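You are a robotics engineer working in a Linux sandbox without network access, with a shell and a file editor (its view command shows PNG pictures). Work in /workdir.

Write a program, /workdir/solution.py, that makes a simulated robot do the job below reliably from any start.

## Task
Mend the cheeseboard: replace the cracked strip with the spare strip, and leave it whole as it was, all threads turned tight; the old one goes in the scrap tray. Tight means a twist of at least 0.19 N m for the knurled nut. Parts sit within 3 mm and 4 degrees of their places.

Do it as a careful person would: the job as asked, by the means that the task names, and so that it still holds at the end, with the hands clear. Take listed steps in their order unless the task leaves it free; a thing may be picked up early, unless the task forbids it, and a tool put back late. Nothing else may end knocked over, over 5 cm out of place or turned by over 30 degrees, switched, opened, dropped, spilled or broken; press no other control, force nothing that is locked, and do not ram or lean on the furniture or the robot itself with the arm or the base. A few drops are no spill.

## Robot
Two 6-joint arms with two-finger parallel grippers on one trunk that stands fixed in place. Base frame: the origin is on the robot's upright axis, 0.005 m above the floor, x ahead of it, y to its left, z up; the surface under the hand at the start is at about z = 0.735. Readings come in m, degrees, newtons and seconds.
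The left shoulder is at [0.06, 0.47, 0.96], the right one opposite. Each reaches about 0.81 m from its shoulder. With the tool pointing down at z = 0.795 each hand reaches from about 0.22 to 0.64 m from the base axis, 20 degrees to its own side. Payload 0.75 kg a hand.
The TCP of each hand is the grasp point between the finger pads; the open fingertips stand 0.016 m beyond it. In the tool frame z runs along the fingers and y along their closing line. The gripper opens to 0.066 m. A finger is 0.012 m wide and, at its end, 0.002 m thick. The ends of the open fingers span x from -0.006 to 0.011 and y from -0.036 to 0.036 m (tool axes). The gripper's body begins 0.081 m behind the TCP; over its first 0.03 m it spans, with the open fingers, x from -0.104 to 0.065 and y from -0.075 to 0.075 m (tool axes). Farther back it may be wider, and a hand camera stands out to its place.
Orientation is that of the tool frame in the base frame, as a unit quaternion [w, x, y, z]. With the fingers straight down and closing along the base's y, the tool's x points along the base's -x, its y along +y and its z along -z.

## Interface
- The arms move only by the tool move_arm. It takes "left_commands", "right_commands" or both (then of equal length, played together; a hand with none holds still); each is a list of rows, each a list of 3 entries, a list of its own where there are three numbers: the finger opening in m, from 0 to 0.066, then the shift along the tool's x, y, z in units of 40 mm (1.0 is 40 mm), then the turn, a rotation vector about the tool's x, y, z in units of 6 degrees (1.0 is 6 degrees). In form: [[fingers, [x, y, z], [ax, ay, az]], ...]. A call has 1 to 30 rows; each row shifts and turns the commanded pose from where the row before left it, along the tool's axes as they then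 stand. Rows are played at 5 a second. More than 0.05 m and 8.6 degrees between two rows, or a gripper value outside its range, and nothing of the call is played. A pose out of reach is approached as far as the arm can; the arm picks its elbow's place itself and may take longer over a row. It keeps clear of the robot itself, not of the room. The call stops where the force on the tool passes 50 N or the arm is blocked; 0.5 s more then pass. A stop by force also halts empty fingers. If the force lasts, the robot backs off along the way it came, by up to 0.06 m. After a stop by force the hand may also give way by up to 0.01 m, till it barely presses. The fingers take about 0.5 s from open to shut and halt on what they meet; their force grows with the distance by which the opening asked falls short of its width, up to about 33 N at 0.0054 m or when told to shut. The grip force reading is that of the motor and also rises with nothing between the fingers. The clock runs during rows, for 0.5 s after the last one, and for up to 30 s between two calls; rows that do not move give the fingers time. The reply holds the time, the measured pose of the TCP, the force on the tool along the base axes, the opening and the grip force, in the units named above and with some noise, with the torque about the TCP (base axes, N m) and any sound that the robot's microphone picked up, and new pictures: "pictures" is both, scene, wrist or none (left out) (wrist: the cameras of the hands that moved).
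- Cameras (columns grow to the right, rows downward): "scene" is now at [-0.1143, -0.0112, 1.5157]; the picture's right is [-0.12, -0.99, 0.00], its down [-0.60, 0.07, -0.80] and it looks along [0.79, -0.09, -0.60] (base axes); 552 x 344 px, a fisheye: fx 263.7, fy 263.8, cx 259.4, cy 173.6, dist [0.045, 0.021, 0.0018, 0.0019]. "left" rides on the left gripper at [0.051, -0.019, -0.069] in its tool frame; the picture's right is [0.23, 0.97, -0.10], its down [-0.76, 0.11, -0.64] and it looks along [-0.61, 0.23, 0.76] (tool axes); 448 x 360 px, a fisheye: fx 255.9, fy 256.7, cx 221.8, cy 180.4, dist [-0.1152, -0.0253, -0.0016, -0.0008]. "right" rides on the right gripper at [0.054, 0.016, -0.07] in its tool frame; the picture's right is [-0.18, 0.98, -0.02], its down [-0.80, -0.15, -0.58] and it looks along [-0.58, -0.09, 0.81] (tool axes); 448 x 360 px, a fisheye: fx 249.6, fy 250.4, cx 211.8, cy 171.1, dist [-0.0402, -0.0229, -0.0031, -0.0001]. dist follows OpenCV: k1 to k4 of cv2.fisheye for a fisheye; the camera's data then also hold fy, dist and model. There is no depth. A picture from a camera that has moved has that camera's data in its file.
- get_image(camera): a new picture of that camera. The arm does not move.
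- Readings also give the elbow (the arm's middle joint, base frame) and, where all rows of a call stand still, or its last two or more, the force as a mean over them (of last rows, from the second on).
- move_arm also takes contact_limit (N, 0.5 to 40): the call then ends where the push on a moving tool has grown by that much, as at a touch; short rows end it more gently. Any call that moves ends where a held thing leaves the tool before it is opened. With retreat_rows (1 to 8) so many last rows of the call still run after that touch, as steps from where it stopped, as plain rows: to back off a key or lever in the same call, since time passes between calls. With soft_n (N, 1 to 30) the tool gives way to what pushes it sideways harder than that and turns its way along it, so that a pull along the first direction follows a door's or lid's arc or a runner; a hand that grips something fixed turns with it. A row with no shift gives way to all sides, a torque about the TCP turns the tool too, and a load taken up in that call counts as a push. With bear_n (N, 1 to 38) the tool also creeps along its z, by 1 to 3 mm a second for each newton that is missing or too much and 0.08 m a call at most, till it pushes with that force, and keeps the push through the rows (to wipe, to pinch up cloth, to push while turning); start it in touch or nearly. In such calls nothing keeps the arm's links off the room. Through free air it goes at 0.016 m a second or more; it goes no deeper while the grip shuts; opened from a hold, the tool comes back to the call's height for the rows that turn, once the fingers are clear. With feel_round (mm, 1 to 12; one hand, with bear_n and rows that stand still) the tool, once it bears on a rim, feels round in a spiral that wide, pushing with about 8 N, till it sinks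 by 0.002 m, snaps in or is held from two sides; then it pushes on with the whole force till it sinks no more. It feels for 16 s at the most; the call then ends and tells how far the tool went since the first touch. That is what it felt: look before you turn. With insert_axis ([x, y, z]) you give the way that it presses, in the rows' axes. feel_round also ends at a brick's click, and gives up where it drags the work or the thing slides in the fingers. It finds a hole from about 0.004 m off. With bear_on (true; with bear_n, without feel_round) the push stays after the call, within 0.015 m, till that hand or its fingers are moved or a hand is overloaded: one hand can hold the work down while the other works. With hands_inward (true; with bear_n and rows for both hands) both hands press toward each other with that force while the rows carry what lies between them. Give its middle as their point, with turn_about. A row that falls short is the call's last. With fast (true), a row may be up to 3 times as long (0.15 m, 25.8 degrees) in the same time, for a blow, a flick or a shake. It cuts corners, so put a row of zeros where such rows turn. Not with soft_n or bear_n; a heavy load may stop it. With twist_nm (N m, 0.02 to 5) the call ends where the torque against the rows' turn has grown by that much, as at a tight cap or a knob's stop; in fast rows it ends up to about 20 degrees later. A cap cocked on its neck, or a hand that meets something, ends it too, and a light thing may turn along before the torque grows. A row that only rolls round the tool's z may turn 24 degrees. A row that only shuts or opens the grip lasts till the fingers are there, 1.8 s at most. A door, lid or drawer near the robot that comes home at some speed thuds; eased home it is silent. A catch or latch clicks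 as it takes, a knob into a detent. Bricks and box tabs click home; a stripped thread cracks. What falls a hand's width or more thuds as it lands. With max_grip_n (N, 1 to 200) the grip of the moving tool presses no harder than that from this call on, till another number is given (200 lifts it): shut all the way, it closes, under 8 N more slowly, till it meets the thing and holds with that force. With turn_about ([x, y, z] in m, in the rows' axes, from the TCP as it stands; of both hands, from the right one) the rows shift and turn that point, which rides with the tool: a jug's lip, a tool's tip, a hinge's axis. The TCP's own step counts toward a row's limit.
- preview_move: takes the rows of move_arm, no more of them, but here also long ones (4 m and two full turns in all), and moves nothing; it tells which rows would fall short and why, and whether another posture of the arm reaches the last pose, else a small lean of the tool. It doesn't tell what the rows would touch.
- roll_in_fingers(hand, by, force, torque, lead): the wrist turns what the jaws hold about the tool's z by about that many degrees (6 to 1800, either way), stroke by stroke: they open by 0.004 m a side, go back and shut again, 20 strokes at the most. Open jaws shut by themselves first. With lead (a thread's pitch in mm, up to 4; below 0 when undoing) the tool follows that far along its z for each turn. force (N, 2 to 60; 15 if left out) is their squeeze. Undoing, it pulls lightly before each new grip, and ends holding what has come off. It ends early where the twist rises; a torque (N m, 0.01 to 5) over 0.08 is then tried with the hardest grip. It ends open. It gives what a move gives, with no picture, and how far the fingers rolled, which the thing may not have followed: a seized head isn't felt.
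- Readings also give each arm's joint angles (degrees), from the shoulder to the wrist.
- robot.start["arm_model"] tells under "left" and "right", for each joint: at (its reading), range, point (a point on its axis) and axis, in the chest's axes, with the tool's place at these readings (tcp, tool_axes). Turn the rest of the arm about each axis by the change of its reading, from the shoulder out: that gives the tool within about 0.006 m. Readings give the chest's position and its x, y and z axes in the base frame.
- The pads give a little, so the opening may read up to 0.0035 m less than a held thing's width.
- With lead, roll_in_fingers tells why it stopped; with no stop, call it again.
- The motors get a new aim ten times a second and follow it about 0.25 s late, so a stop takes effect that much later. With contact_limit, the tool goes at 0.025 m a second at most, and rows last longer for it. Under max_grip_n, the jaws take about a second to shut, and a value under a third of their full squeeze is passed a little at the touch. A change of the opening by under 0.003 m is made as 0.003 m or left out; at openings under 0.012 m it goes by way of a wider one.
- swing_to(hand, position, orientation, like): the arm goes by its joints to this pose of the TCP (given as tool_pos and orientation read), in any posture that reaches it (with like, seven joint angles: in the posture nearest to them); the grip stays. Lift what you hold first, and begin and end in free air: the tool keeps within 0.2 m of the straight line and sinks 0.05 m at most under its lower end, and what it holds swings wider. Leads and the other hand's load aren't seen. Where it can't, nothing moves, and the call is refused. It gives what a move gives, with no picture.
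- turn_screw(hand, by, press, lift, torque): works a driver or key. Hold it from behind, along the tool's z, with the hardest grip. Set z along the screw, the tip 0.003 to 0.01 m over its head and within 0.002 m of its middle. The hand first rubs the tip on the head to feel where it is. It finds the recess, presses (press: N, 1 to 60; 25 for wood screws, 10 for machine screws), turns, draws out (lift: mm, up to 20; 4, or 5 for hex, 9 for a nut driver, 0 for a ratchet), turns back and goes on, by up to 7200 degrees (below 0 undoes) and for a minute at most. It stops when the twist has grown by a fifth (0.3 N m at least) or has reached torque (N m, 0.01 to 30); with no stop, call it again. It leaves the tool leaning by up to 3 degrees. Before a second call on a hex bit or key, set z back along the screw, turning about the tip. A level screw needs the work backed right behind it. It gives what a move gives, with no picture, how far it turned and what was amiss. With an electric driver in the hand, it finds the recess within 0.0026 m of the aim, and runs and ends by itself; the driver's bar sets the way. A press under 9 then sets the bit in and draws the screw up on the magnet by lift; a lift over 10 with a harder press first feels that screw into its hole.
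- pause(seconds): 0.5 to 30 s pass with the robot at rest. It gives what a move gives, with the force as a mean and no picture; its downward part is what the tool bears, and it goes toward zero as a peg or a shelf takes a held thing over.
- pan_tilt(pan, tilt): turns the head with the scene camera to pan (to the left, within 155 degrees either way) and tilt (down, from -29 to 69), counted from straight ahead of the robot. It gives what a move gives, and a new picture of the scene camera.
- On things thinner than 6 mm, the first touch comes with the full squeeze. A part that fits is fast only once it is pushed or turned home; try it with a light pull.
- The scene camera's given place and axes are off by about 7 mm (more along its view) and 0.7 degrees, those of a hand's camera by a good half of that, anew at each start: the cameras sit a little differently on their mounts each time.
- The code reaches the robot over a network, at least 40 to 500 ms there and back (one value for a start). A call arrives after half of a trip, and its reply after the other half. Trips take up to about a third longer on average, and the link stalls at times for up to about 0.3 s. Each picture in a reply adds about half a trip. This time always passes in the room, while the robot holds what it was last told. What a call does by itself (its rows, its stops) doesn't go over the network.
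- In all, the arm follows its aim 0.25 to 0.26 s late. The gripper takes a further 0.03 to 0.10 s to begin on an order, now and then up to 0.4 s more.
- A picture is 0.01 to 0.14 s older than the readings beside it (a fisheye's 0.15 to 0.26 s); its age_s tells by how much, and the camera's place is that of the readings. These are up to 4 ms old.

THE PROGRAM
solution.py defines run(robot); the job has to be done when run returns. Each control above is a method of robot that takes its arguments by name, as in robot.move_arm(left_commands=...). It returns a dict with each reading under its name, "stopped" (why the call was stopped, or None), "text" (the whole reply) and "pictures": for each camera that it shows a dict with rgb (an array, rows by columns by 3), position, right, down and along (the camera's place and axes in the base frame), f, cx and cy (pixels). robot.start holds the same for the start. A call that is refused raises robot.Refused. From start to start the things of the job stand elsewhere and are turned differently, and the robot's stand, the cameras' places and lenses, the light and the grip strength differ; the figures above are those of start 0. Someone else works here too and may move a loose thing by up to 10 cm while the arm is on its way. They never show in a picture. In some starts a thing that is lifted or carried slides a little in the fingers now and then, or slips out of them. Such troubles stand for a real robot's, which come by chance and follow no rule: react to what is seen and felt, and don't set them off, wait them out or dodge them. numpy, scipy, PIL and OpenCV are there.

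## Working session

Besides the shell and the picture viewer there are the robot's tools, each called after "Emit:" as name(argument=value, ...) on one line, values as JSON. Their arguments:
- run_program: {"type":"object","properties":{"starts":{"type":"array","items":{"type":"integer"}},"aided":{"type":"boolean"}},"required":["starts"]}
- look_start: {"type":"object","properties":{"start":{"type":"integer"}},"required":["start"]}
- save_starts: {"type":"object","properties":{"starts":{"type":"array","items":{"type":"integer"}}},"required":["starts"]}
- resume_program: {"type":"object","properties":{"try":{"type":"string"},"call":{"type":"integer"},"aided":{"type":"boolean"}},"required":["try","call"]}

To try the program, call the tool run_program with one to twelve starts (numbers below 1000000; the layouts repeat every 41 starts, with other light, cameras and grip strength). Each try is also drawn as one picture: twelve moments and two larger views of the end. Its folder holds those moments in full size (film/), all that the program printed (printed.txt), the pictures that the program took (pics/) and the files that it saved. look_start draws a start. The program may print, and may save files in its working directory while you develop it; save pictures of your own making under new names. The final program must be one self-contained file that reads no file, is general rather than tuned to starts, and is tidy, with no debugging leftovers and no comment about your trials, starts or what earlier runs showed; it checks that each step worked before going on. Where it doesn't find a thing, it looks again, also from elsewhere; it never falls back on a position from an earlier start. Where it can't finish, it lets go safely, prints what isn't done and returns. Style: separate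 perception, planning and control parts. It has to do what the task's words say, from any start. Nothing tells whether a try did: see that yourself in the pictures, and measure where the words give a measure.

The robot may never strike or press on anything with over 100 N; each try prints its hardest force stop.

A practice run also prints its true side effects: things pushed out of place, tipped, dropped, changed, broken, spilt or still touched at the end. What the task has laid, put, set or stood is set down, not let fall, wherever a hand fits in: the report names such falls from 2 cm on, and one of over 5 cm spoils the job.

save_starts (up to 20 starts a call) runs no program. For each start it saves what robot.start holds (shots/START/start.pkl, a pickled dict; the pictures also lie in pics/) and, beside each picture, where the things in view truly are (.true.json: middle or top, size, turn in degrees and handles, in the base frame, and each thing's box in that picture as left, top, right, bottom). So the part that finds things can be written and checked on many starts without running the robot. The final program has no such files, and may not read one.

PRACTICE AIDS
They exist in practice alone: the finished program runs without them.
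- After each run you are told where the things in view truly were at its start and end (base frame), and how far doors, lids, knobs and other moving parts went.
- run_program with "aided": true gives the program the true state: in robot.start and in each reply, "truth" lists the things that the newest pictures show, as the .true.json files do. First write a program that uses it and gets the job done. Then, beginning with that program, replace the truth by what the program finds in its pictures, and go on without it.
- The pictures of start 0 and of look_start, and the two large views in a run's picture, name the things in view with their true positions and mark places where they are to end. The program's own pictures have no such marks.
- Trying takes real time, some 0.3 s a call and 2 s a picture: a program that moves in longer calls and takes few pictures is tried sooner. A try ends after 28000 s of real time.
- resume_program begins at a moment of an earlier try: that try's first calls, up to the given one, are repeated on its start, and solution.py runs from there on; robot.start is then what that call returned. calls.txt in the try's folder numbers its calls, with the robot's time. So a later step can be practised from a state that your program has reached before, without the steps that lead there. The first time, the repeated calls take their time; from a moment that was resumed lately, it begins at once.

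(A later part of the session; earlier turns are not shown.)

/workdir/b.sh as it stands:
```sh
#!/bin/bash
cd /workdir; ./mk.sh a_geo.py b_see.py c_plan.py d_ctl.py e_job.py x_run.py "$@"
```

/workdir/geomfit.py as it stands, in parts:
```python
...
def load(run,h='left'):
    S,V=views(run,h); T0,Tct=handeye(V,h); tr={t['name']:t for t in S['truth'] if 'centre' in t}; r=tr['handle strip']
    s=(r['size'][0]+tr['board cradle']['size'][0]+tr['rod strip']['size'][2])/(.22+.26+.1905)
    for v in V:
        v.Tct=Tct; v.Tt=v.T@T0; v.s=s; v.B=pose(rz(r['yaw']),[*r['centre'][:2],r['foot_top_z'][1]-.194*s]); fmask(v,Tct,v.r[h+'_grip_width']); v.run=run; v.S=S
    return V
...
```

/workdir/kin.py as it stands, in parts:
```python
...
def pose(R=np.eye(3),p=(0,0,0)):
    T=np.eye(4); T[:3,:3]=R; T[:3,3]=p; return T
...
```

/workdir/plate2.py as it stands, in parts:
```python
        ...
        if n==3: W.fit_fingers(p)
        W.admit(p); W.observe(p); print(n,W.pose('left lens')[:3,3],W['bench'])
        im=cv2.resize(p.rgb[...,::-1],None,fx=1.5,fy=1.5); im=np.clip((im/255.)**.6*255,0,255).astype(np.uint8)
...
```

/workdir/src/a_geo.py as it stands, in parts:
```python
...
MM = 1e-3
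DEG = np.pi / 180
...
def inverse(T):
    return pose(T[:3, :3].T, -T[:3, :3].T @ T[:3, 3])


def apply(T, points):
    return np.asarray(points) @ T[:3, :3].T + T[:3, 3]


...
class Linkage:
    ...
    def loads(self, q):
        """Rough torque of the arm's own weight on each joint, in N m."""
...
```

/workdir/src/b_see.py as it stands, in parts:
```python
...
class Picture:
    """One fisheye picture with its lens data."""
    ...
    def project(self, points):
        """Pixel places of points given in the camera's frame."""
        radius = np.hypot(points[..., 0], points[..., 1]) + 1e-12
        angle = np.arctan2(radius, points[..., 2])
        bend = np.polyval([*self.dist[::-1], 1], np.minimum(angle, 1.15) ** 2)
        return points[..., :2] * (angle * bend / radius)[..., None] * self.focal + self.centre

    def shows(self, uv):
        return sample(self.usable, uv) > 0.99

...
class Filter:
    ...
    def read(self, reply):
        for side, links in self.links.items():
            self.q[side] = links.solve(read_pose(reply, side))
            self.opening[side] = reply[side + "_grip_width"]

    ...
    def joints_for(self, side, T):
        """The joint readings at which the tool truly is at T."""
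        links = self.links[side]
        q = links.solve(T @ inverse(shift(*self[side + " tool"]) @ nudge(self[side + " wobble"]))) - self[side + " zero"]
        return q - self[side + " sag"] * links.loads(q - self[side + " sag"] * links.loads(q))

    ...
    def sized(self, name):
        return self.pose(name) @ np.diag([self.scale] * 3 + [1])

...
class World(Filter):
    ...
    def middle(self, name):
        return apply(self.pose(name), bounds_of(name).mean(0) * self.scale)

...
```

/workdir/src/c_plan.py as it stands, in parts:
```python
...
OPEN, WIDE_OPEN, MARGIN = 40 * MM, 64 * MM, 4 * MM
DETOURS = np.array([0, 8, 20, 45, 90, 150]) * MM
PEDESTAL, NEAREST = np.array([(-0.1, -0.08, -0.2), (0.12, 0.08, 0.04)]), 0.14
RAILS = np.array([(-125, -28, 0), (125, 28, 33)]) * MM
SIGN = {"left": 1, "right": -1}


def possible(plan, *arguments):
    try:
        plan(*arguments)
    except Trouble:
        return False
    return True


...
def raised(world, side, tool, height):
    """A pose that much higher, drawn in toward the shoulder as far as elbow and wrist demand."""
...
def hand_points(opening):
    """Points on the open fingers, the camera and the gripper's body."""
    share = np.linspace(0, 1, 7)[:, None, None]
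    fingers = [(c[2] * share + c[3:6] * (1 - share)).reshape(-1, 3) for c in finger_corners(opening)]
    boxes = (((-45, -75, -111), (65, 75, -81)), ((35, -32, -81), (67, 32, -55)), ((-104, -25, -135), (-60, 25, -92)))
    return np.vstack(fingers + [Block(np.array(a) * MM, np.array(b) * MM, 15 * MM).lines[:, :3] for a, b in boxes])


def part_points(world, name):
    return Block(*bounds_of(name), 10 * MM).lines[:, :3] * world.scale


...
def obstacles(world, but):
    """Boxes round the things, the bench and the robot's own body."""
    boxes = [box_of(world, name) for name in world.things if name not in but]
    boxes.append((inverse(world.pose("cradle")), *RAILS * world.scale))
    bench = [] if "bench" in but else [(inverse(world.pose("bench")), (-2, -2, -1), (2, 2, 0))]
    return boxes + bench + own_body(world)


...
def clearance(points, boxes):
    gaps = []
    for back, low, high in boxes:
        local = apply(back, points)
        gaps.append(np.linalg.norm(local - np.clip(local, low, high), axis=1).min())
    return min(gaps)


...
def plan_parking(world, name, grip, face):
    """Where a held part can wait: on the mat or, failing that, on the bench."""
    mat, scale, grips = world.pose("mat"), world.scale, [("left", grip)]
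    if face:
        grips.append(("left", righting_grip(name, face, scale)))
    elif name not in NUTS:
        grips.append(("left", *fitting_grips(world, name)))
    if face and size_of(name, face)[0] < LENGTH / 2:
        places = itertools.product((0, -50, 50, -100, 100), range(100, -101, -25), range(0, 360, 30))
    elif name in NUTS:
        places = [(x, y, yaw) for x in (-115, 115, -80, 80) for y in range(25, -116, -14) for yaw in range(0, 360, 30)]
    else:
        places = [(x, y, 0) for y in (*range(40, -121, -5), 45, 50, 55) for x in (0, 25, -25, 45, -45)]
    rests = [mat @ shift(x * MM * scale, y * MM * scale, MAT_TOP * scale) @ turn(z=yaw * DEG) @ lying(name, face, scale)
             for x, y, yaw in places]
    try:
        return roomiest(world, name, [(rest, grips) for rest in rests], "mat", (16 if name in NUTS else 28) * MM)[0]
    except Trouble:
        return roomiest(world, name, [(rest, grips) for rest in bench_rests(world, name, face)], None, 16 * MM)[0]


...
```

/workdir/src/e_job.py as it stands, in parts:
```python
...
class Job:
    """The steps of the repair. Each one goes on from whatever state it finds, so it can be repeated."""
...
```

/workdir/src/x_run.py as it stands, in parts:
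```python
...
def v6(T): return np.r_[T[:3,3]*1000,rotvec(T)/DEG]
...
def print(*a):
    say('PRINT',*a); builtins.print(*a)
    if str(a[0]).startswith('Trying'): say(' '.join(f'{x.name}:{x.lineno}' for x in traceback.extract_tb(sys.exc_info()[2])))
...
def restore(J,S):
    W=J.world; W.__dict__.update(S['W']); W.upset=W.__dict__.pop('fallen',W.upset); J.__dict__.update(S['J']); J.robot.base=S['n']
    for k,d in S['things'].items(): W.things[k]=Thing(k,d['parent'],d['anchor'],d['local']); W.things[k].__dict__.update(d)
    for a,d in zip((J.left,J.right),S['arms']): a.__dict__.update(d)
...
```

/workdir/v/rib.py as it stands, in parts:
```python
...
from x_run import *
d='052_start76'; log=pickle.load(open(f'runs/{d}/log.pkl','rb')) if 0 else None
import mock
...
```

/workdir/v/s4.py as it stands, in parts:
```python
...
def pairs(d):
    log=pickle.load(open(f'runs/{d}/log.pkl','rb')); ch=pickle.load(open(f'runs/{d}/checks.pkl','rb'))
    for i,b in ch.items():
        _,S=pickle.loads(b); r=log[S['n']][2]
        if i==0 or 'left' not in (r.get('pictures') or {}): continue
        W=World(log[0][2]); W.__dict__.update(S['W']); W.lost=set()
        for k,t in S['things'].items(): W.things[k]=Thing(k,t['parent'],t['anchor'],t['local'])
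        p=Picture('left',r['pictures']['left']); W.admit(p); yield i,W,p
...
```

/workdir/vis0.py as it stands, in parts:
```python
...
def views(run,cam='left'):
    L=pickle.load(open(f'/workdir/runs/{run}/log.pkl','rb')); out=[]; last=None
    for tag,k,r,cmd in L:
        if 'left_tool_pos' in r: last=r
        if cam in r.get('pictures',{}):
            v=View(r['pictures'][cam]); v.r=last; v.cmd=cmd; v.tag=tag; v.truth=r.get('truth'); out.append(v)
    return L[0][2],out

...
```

```bash
cd /workdir; sed -i "1s/.*/import sys; sys.path[:0]=['src','.']/" v/rib.py; OMP_NUM_THREADS=1 python3 v/rib.py
cat > v/rib2.py <<'E'
import sys; sys.path.insert(0,'src')
from x_run import *
d='052_start76'; log=pickle.load(open(f'runs/{d}/log.pkl','rb')); ch=pickle.load(open(f'runs/{d}/checks.pkl','rb'))
class R:
    class Refused(Exception): pass
    start=log[0][2]; base=0
J=Job(R()); restore(J,pickle.loads(ch[max(ch)])[1]); W=J.world
print('spare on mat',v6(inverse(W.pose('mat'))@W.pose('spare'))/W.scale)
ims=[]
for n in range(len(log)):
    r=log[n][2]
    if 'left' in (r.get('pictures') or {}) and n>200:
        W.read(r); p=Picture('left',r['pictures']['left'])
        g=np.stack([*np.meshgrid(np.arange(-150,150,.5),np.arange(150,0,-.5)),np.full((300,600),12.)],-1).reshape(-1,3)*MM
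        uv=p.project(apply(inverse(W.pose('left lens'))@W.sized('mat'),g)); sh=p.shows(uv).reshape(300,600)
        if sh[150,200:400].all():
            im=cv2.remap(p.rgb[...,::-1],*uv.reshape(300,600,2).astype(np.float32).transpose(2,0,1),cv2.INTER_CUBIC)
            cv2.putText(im,str(n),(5,20),0,.6,(0,255,255),2)
            for x in range(0,600,100): cv2.line(im,(x,290),(x,300),(0,0,255),1)
            for y in range(0,300,100): cv2.line(im,(0,y),(10,y),(0,0,255),1)
            ims.append((np.linalg.norm(W.pose('left lens')[:3,3]-W.middle('spare')),im))
ims=[i for _,i in sorted(ims,key=lambda e:e[0])][:6]
cv2.imwrite('v/rib.png',np.vstack([np.hstack(ims[k:k+2]) for k in range(0,len(ims)-1,2)]))
E
python3 v/rib2.py; grep -n -E "^[0-9]+ t .*\('spare',\)" -A3 runs/049_start*/out.txt runs/048_start*/out.txt 2>/dev/null | cut -c1-130 | head -12
```

```text
1 foot on the mat: x -25.0 25.0 y 79.0 121.0
3 foot on the mat: x -22.0 22.0 y 89.0 111.0
spare on mat [ 0.02 91.32 48.83 -0.74  0.12  0.06]Traceback (most recent call last):
  File "/workdir/v/rib2.py", line 15, in <module>
    uv=p.project(apply(inverse(W.pose('left lens'))@W.sized('mat'),g)); sh=p.shows(uv).reshape(300,600)
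                                                                           ~~~~~~~^^^^
  File "/workdir/src/b_see.py", line 238, in shows
    return sample(self.usable, uv) > 0.99
           ~~~~~~^^^^^^^^^^^^^^^^^
  File "/workdir/src/b_see.py", line 199, in sample
    return cv2.remap(image, grid, None, cv2.INTER_LINEAR).reshape(uv.shape[:-1] + image.shape[2:])
           ~~~~~~~~~^^^^^^^^^^^^^^^^^^^^^^^^^^^^^^^^^^^^^
cv2.error: OpenCV(4.12.0) /io/opencv/modules/imgproc/src/imgwarp.cpp:1713: error: (-215:Assertion failed) dst.cols < SHRT_MAX && dst.rows < SHRT_MAX && src.cols < SHRT_MAX && src.rows < SHRT_MAX in function 'remap'
```

View /workdir/v/rib.png

```text
The path /workdir/v/rib.png does not exist. Please provide a valid path.
```

```bash
cd /workdir; sed -i "s/sh=p.shows(uv).reshape(300,600)/sh=np.array([p.shows(u) for u in uv.reshape(300,600,2)])/; s/and n>200/and n>10/" v/rib2.py; python3 v/rib2.py; ls -la v/rib.png; grep -l "fit_strip handle" runs/04[0-9]_start*/out.txt | tail -3; f=$(grep -l "fit_strip handle" runs/04[0-9]_start*/out.txt | tail -1); grep -A8 "fit_strip spare" $f | cut -c1-120;  grep -A5 "fit_strip handle" $f | cut -c1-120
```

```text
spare on mat [ 0.02 91.32 48.83 -0.74  0.12  0.06]
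-rw-r--r-- 1 agent agent 1148818 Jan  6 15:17 v/rib.png
runs/040_start143/out.txt
runs/040_start147/out.txt
runs/040_start156/out.txt
=== step 6 fit_strip spare call 359 t 851.50
364 t 863 lookl 0.2s ('spare',) spare:0.75 mat:0.55 maple:0.49 handle:0.81 near n:0.57 far nu:0.73 
      truth near nut d[ 4. -5.  1.] tilt180 yaw-145.0
367 t 867 lookl 0.2s ('spare',) spare:0.76 mat:0.65 handle:0.84 far nu:0.67 
      truth near nut d[ 4. -5.  1.] tilt180 yaw-145.0
369 t 871 lookl 0.2s  spare:0.74 handle:0.79 far nu:0.66 
      truth near nut d[ 4. -5.  1.] tilt180 yaw-145.0
372 t 875 lookl 0.5s  spare:0.79 mat:0.73 handle:0.90 far nu:0.73 | hold [  4.63   0.   -14.72   0.37 -11.77  -0.01]
      truth spare d[ 4. -5.  1.] tilt0 yaw-87.0 near nut d[ 4. -5.  1.] tilt180 yaw-145.0
=== step 8 fit_strip handle call 434 t 981.70
437 t 989 lookl 0.2s ('handle',) mat:0.58 handle:0.70 near n:0.67 far nu:0.87 
      truth near nut d[ 4. -5.  1.] tilt180 yaw-145.0
440 t 993 lookl 0.1s ('handle',) mat:0.55 handle:0.70 near n:0.70 far nu:0.86 
      truth near nut d[ 4. -5.  2.] tilt180 yaw-145.0
442 t 997 lookl 0.1s  mat:0.59 handle:0.73 near n:0.76 far nu:0.79 
```

View /workdir/v/rib.png

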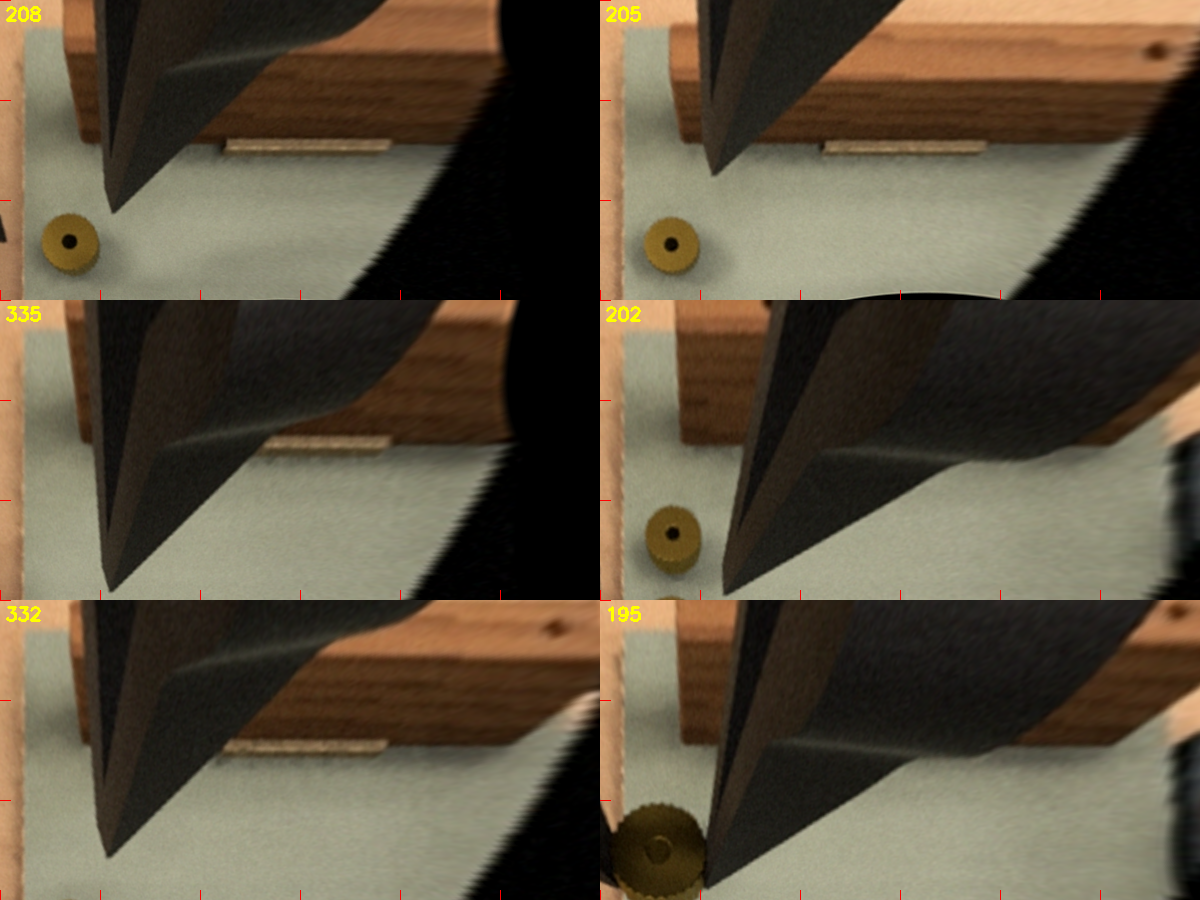

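```bash
cd /workdir; python3 - <<'E'
import sys; sys.path.insert(0,'/workdir/v'); from ed import sub
sub('c_plan.py','''RAILS = np.array([(-125, -28, 0), (125, 28, 33)]) * MM
''','''RAILS = np.array([(-125, -28, 0), (125, 28, 33)]) * MM
RIBS = np.array([(-44, 73, 0), (44, 110, 15)]) * MM
''')
sub('c_plan.py','''    """Where a held part can wait: on the mat or, failing that, on the bench."""''','''    """Where a held part can wait: on the mat, off the ribs that hold the spare, or failing that on the bench."""''')
sub('c_plan.py','''             for x, y, yaw in places]
''','''             for x, y, yaw in places]
    points, ribs = part_points(world, name), [(inverse(mat), *RIBS * scale)]
    rests = [rest for rest in rests if clearance(apply(rest, points), ribs) > 5 * MM]
''')
E
export OMP_NUM_THREADS=1; python3 v/rib.py
(TOPPLE="handle,near nut" timeout 100 python3 mock.py 38 35 3 11 | cut -c1-200) & (TOPPLE="maple,spare,far nut" timeout 100 python3 mock.py 0 20 29 33 | cut -c1-200); wait
for r in 050 051 052 053; do echo $r $(stat -c '%y' runs/${r}_start*/solution.py | cut -c12-16 | sort | tr '\n' ' ') '|' $(stat -c '%y' runs/${r}_start*/calls.txt | cut -c12-16 | sort | tr '\n' ' '); done
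```

```text
1 foot on the mat: x -22.0 22.0 y 39.0 61.0
3 foot on the mat: x -22.0 22.0 y 39.0 61.0
0 ok 1032 520 12s 4 4 4 4 t16 [-49. -93.] ne(0.49,0.48)17 fa(0.44,0.48)23 BY ha(0.42,0.33)28 ma(0.49,0.33)20 cr(0.39,0.07)25 <3> sp(0.55,0.46)37 sp(0.36,0.35)24 <3> ma(0.51,0.40)0 ma(0.37,0.37)17 ma(0
20 ok 1085 553 13s 4 4 4 4 t12 [-51. -90.] ne(0.42,0.44)18 fa(0.37,0.44)24 BY ha(0.34,0.28)28 ma(0.42,0.29)17 cr(0.33,0.02)24 <3> sp(0.50,0.41)42 sp(0.28,0.37)17 <1> ma(0.42,0.35)0 ma(0.27,0.37)10 ma(
29 ok 1005 502 12s 4 4 4 4 t12 [-53. -95.] ne(0.48,0.50)20 fa(0.42,0.51)17 BY ha(0.37,0.35)32 ma(0.44,0.36)18 cr(0.31,0.03)20 <3> sp(0.56,0.46)44 sp(0.50,0.36)19 <1> ma(0.47,0.41)0 ma(0.49,0.43)5 ma(0
33 ok 1050 517 13s 4 4 4 4 t12 [-55. -98.] ne(0.45,0.56)22 fa(0.39,0.56)16 BY ha(0.36,0.39)29 ma(0.43,0.41)16 cr(0.32,0.15)10 <1> sp(0.48,0.41)29 sp(0.49,0.42)16 <1> ma(0.46,0.47)0 ma(0.47,0.49)5 ma(0
38 ok 1009 482 14s 4 4 4 4 t12 [-54. -96.] ne(0.40,0.51)21 fa(0.34,0.51)18 BY ha(0.31,0.36)28 ma(0.38,0.36)18 cr(0.31,0.04)22 <1> ha(0.28,0.36)6 ha(0.43,0.41)83 ha(0.30,0.36)30 <2> ne(0.40,0.51)28 ne(
35 FAIL fit_strip ['handle'] the left hand has no clear way fetch:515 park:466 set_down:129 approach:52 travel:41 pw:61 plan_way:220 567 272 11s 4 4 4 4 t12 [-56. -99.] ne(0.33,0.54)22 fa(0.28,0.54)18
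3 ok 861 418 14s 4 4 4 4 t12 [-56. -99.] ne(0.41,0.55)22 fa(0.37,0.55)18 BY ha(0.31,0.40)29 ma(0.42,0.40)11 cr(0.28,0.11)23 <3> ha(0.42,0.44)29 <1> ne(0.42,0.42)42 ne(0.41,0.55)18 BY
11 ok 977 480 13s 4 4 4 4 t12 [-55. -97.] ne(0.41,0.51)21 fa(0.35,0.51)18 BY ha(0.31,0.36)29 ma(0.41,0.36)17 cr(0.28,0.08)32 <1> ha(0.29,0.36)7 ha(0.44,0.41)84 ha(0.31,0.34)28 <3> ne(0.44,0.39)99 ne(0
050 05:24 05:24 05:24 05:24 05:25 05:25 05:25 05:25 05:26 05:26 | 00:00 00:00 00:00 00:00 00:00 00:00 00:00 00:00 00:00 00:00
051 06:50 06:50 06:50 06:50 06:52 06:52 06:52 06:52 06:53 06:53 | 00:00 00:00 00:00 00:00 00:00 00:00 00:00 00:00 00:00 00:00
052 10:21 10:21 10:21 10:21 10:22 | 00:00 00:00 00:00 00:00 00:00
053 12:55 12:55 12:55 12:55 12:57 12:57 12:57 12:57 12:58 12:58 | 00:00 00:00 00:00 00:00 00:00 00:00 00:00 00:00 00:00 00:00
```

```bash
cd /workdir; export OMP_NUM_THREADS=1
(TOPPLE="handle,maple" timeout 280 python3 mock.py $(seq 0 19) > v/m1.txt 2>&1) & (TOPPLE="handle,maple" timeout 280 python3 mock.py $(seq 39 -1 20) > v/m2.txt 2>&1); wait; cat v/m1.txt v/m2.txt | grep -c ' ok '; cat v/m1.txt v/m2.txt | grep -v ' ok ' | cut -c1-420
sed "s/sys.path.insert(0,'src')/sys.path.insert(0,'src_v7')/" mock.py > v/mock7.py; (TOPPLE="handle" python3 -c "
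import sys,runpy; sys.path.insert(0,'.'); sys.argv=['m','35']; runpy.run_path('v/mock7.py',run_name='__main__')" | cut -c1-420) & TOPPLE=handle python3 mock.py 35 | cut -c1-420; wait
```

```text
37
6 FAIL fit_strip ['maple'] the left hand has no clear way fetch:515 park:466 set_down:129 approach:52 travel:41 pw:61 plan_way:220 503 233 8s 4 4 4 4 t12 [-52. -92.] ne(0.38,0.53)18 fa(0.34,0.53)17 BY ha(0.30,0.38)30 ma(0.38,0.39)17 cr(0.30,0.10)24 <3> ma(0.41,0.44)0 ma(0.30,0.08)16
35 FAIL fit_strip ['maple'] there is no room for the maple fetch:515 park:466 plan_parking:273 rr:53 roomiest:244 513 237 8s 4 4 4 4 t12 [-56. -99.] ne(0.33,0.54)22 fa(0.28,0.54)18 DIRECT ha(0.32,0.39)11 ma(0.26,0.39)5 cr(0.26,-0.13)9 <3> ma(0.28,0.39)4 ma(0.33,0.45)0
22 FAIL fit_strip ['maple'] the left hand has no clear way fetch:515 park:466 set_down:129 approach:52 travel:41 pw:61 plan_way:220 540 266 9s 4 4 4 4 t12 [-51. -90.] ne(0.40,0.48)18 fa(0.36,0.49)16 BY ha(0.30,0.35)29 ma(0.38,0.33)18 cr(0.27,0.12)10 <3> ma(0.41,0.39)0 ma(0.28,0.03)14
35 FAIL fit_strip ['handle'] the left hand has no clear way fetch:515 park:466 set_down:129 approach:52 travel:41 pw:61 plan_way:220 567 272 11s 4 4 4 4 t12 [-56. -99.] ne(0.33,0.54)22 fa(0.28,0.54)18 DIRECT ha(0.32,0.39)11 ma(0.26,0.39)5 cr(0.26,-0.13)9 <1> ha(0.32,0.45)0 ha(0.31,0.47)8 ha(0.29,0.40)31
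35 ok 847 407 15s 4 4 4 4 t12 [-56. -99.] ne(0.33,0.54)22 fa(0.28,0.54)18 DIRECT ha(0.32,0.39)11 ma(0.26,0.39)5 cr(0.26,-0.13)9 <1> ha(0.32,0.45)0 ha(0.31,0.47)8 ha(0.42,0.40)71 DIRECT
```

```bash
cd /workdir; export OMP_NUM_THREADS=1
(TOPPLE="handle,maple" python3 -c "
import sys,runpy; sys.path.insert(0,'.'); sys.argv=['m','6','22','35']; runpy.run_path('v/mock7.py',run_name='__main__')" | sed 's/.*cr(/v7 cr(/' | cut -c1-250) &
cat > v/why.py <<'E'
import sys,runpy; sys.path[:0]=['src','.']
import x_run,c_plan,e_job
from x_run import *
_p=c_plan.plan_way
def p(W,side,goal,held):
    try: return _p(W,side,goal,held)
    except Trouble:
        st=W.pose(side); P=np.vstack([hand_points(OPEN),apply(inverse(st)@W.pose(held),part_points(W,held))]); B=obstacles(W,(held,))
        print('  start',(st[:3,3]/MM).round(),(W.joints_for(side,st)/DEG).round(),round(clearance(apply(st,P),B)/MM),'goal',(goal[:3,3]/MM).round(),(W.joints_for(side,goal)/DEG).round(),round(clearance(apply(goal,P),B)/MM))
        for T in (st,goal):
            for z in max(st[2,3],goal[2,3])+DETOURS[[0,3,5]]:
                u=raised(W,side,T,z-T[2,3]); print('     ',(u[:3,3]/MM).round(),(W.joints_for(side,u)/DEG).round(),round(clearance(apply(u,P),B)/MM),possible(plan_line,W,side,T,[u]))
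        raise
e_job.plan_way=p
runpy.run_path('mock.py',run_name='__main__')
E
TOPPLE=handle,maple python3 v/why.py 6 22 | cut -c1-200;  TOPPLE=handle python3 v/why.py 35 | cut -c1-200; wait
```

```text
  start [372. 413. 782.] [  4.  29. 122. -48.  34. -58.] 15 goal [282. 105. 818.] [ -53.   31.  108.  -34.   24. -117.] 38
      [372. 413. 818.] [  4.  22. 122. -41.  39. -67.] 38 True
      [372. 413. 863.] [  4.  15. 120. -35.  46. -75.] 52 True
      [372. 413. 968.] [  4.   3. 110. -27.  65. -89.] 54 True
      [282. 105. 818.] [ -53.   31.  108.  -34.   24. -117.] 38 True
      [282. 105. 863.] [ -53.   24.  106.  -27.   31. -126.] 44 True
      [282. 105. 968.] [ -53.   14.   97.  -18.   49. -137.] 96 True
6 FAIL fit_strip ['maple'] the left hand has no clear way fetch:515 park:466 set_down:129 approach:52 travel:41 pw:61 p:6 plan_way:220 503 233 8s 4 4 4 4 t12 [-52. -92.] ne(0.38,0.53)18 fa(0.34,0.53)1
  start [386. 351. 788.] [ -6.  33. 112. -39.  42. -58.] 15 goal [266.  59. 825.] [ -57.   35.   99.  -31.   30. -117.] 14
      [386. 351. 825.] [ -6.  27. 111. -35.  47. -64.] 36 True
      [386. 351. 870.] [ -6.  21. 109. -31.  55. -70.] 37 True
      [386. 351. 975.] [ -6.  11. 100. -26.  72. -80.] 40 True
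      [266.  59. 825.] [ -57.   35.   99.  -31.   30. -117.] 14 True
      [266.  59. 870.] [ -57.   29.   97.  -26.   37. -124.] 14 True
      [266.  59. 975.] [ -57.   20.   87.  -19.   54. -133.] 70 True
22 FAIL fit_strip ['maple'] the left hand has no clear way fetch:515 park:466 set_down:129 approach:52 travel:41 pw:61 p:6 plan_way:220 540 266 9s 4 4 4 4 t12 [-51. -90.] ne(0.40,0.48)18 fa(0.36,0.49)
  start [329. 482. 778.] [ 29.  37. 120. -47.  55. -25.] 8 goal [284. 424. 933.] [  5.  21. 105. -20.  98. 159.] 60
      [329. 482. 933.] [ 29.  11. 115. -38.  79. -47.] 71 True
      [329. 482. 978.] [ 29.   6. 111. -37.  86. -53.] 73 True
      [ 329.  482. 1083.] [ 29.   0.  96. -38. 103. -66.] 138 True
      [284. 424. 933.] [  5.  21. 105. -20.  98. 159.] 60 True
      [284. 424. 978.] [  5.  17. 102. -20. 106. 156.] 75 True
      [ 197.  442. 1083.] [ 11.  -5. 105. -19. 125. 154.] 0 True
35 FAIL fit_strip ['handle'] the left hand has no clear way fetch:515 park:466 set_down:129 approach:52 travel:41 pw:61 p:6 plan_way:220 567 272 11s 4 4 4 4 t12 [-56. -99.] ne(0.33,0.54)22 fa(0.28,0.5
v7 cr(0.30,0.10)24 <3> ma(0.41,0.44)0 ma(0.43,0.46)4 ma(0.47,0.41)58 ma(0.42,0.39)7 <3> ha(0.47,0.40)58 BY
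v7 cr(0.27,0.12)10 <3> ma(0.41,0.39)0 ma(0.43,0.34)5 ma(0.46,0.35)60 ma(0.41,0.34)7 <3> ha(0.47,0.35)60 BY
v7 cr(0.26,-0.13)9 <3> ma(0.28,0.39)4 ma(0.33,0.45)0
```

```bash
cd /workdir; export OMP_NUM_THREADS=1; python3 - <<'E'
import sys; sys.path.insert(0,'/workdir/v'); from ed import sub
sub('c_plan.py','itertools.product((0, -50, 50, -100, 100), range(100, -101, -25), range(0, 360, 30))','itertools.product((0, -35, 35, -70, 70, -105, 105), range(100, -101, -25), range(0, 360, 30))')
E
(TOPPLE=handle,maple python3 mock.py 6 22 | sed 's/ t1.*cr(/ cr(/' | cut -c1-300) & TOPPLE=handle python3 mock.py 35 38 | sed 's/ t1.*cr(/ cr(/' | cut -c1-300; wait
```

```text
6 FAIL fit_strip ['maple'] the left hand has no clear way fetch:515 park:466 set_down:129 approach:52 travel:41 pw:61 plan_way:220 503 233 8s 4 4 4 4 cr(0.30,0.10)24 <3> ma(0.41,0.44)0 ma(0.30,0.08)16
22 FAIL fit_strip ['maple'] the left hand has no clear way fetch:515 park:466 set_down:129 approach:52 travel:41 pw:61 plan_way:220 540 266 9s 4 4 4 4 cr(0.27,0.12)10 <3> ma(0.41,0.39)0 ma(0.28,0.03)14
35 FAIL fit_strip ['handle'] the left hand has no clear way fetch:515 park:466 set_down:129 approach:52 travel:41 pw:61 plan_way:220 567 272 11s 4 4 4 4 cr(0.26,-0.13)9 <1> ha(0.32,0.45)0 ha(0.31,0.47)8 ha(0.29,0.40)31
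38 ok 941 443 12s 4 4 4 4 cr(0.31,0.04)22 <1> ha(0.28,0.36)6 ha(0.43,0.41)83 ha(0.30,0.36)30 BY
```

```bash
cd /workdir; export OMP_NUM_THREADS=1; python3 - <<'E'
import sys; sys.path.insert(0,'/workdir/v'); from ed import sub
sub('c_plan.py','itertools.product((0, -35, 35, -70, 70, -105, 105), range','itertools.product((0, -50, 50, -100, 100), range')
sub('c_plan.py','ribs) > 5 * MM]','ribs) > MARGIN]')
E
(TOPPLE=handle,maple python3 mock.py 6 22 | sed 's/ t1.*cr(/ cr(/' | cut -c1-200; python3 mock.py 35 0 4 8 12 16 | cut -c1-160) & python3 mock.py 20 24 28 32 36 39 2 9 | cut -c1-160; wait; python3 v/rib.py
./fin.sh; cp solution.py v/final_e.py; rm -rf src_v9; cp -r src src_v9; diff v/final_d.py v/final_e.py
```

```text
6 ok 875 426 13s 4 4 4 4 cr(0.30,0.10)24 <3> ma(0.41,0.44)0 ma(0.43,0.46)4 ma(0.41,0.40)52 ma(0.42,0.39)7 <3> ha(0.41,0.40)43 BY
22 ok 897 456 12s 4 4 4 4 cr(0.27,0.12)10 <3> ma(0.41,0.39)0 ma(0.43,0.34)5 ma(0.41,0.36)53 ma(0.41,0.34)7 <3> ha(0.41,0.35)44 BY
20 ok 906 459 10s 4 4 4 4 t12 [-51. -90.] ne(0.42,0.44)18 fa(0.37,0.44)24 BY ha(0.34,0.28)28 ma(0.42,0.29)17 cr(0.33,0.02)24 BY
24 ok 929 464 10s 4 4 4 4 t12 [-55. -97.] ne(0.42,0.47)22 fa(0.37,0.47)28 BY ha(0.34,0.30)30 ma(0.40,0.32)19 cr(0.34,0.04)30 BY
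28 ok 748 359 10s 4 4 4 4 t12 [-49. -87.] ne(0.35,0.50)17 fa(0.30,0.50)20 BY ha(0.29,0.35)29 ma(0.36,0.35)19 cr(0.28,0.02)24 BY
32 ok 767 390 10s 4 4 4 4 t12 [-49. -87.] ne(0.45,0.49)16 fa(0.39,0.50)21 BY ha(0.36,0.35)29 ma(0.29,0.36)23 cr(0.29,0.08)25 BY
36 ok 891 437 10s 4 4 4 4 t12 [-52. -92.] ne(0.50,0.50)19 fa(0.45,0.50)26 BY ha(0.40,0.35)29 ma(0.47,0.36)17 cr(0.37,0.07)24 BY
39 ok 748 359 10s 4 4 4 4 t12 [-50. -89.] ne(0.37,0.52)17 fa(0.33,0.52)16 BY ha(0.28,0.36)30 ma(0.36,0.36)22 cr(0.27,-0.08)21 BY
2 ok 746 361 11s 4 4 4 4 t12 [-54. -96.] ne(0.44,0.55)21 fa(0.40,0.55)18 BY ha(0.34,0.41)30 ma(0.42,0.41)18 cr(0.30,0.03)24 BY
9 ok 787 397 12s 4 4 4 4 t12 [-53. -95.] ne(0.31,0.51)47 fa(0.34,0.28)21 BY ha(0.28,0.37)17 ma(0.35,0.43)7 cr(0.27,0.04)18 BY
35 ok 765 366 12s 4 4 4 4 t12 [-56. -99.] ne(0.33,0.54)22 fa(0.28,0.54)18 DIRECT ha(0.32,0.39)11 ma(0.26,0.39)5 cr(0.26,-0.13)9 DIRECT
0 ok 885 441 10s 4 4 4 4 t16 [-49. -93.] ne(0.49,0.48)17 fa(0.44,0.48)23 BY ha(0.42,0.33)28 ma(0.49,0.33)20 cr(0.39,0.07)25 BY
4 ok 901 445 10s 4 4 4 4 t12 [-54. -96.] ne(0.41,0.43)21 fa(0.35,0.43)27 BY ha(0.31,0.27)30 ma(0.38,0.29)19 cr(0.31,0.01)24 BY
8 ok 764 362 11s 4 4 4 4 t12 [-51. -90.] ne(0.37,0.52)19 fa(0.33,0.52)17 BY ha(0.28,0.36)26 ma(0.35,0.38)17 cr(0.27,-0.10)17 BY
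12 ok 761 360 11s 4 4 4 4 t12 [-49. -88.] ne(0.42,0.54)17 fa(0.38,0.55)16 BY ha(0.34,0.40)29 ma(0.41,0.39)24 cr(0.30,0.07)25 BY
16 ok 768 363 11s 4 4 4 4 t12 [-54. -95.] ne(0.37,0.53)21 fa(0.33,0.53)17 BY ha(0.29,0.39)27 ma(0.36,0.39)18 cr(0.27,0.07)19 BY
1 foot on the mat: x -22.0 22.0 y 39.0 61.0
3 foot on the mat: x -22.0 22.0 y 39.0 61.0
1166a1167
> RIBS = np.array([(-44, 73, 0), (44, 110, 15)]) * MM
1405c1406
<     """Where a held part can wait: on the mat or, failing that, on the bench."""
---
>     """Where a held part can wait: on the mat, off the ribs that hold the spare, or failing that on the bench."""
1418a1420,1421
>     points, ribs = part_points(world, name), [(inverse(mat), *RIBS * scale)]
>     rests = [rest for rest in rests if clearance(apply(rest, points), ribs) > MARGIN]
```

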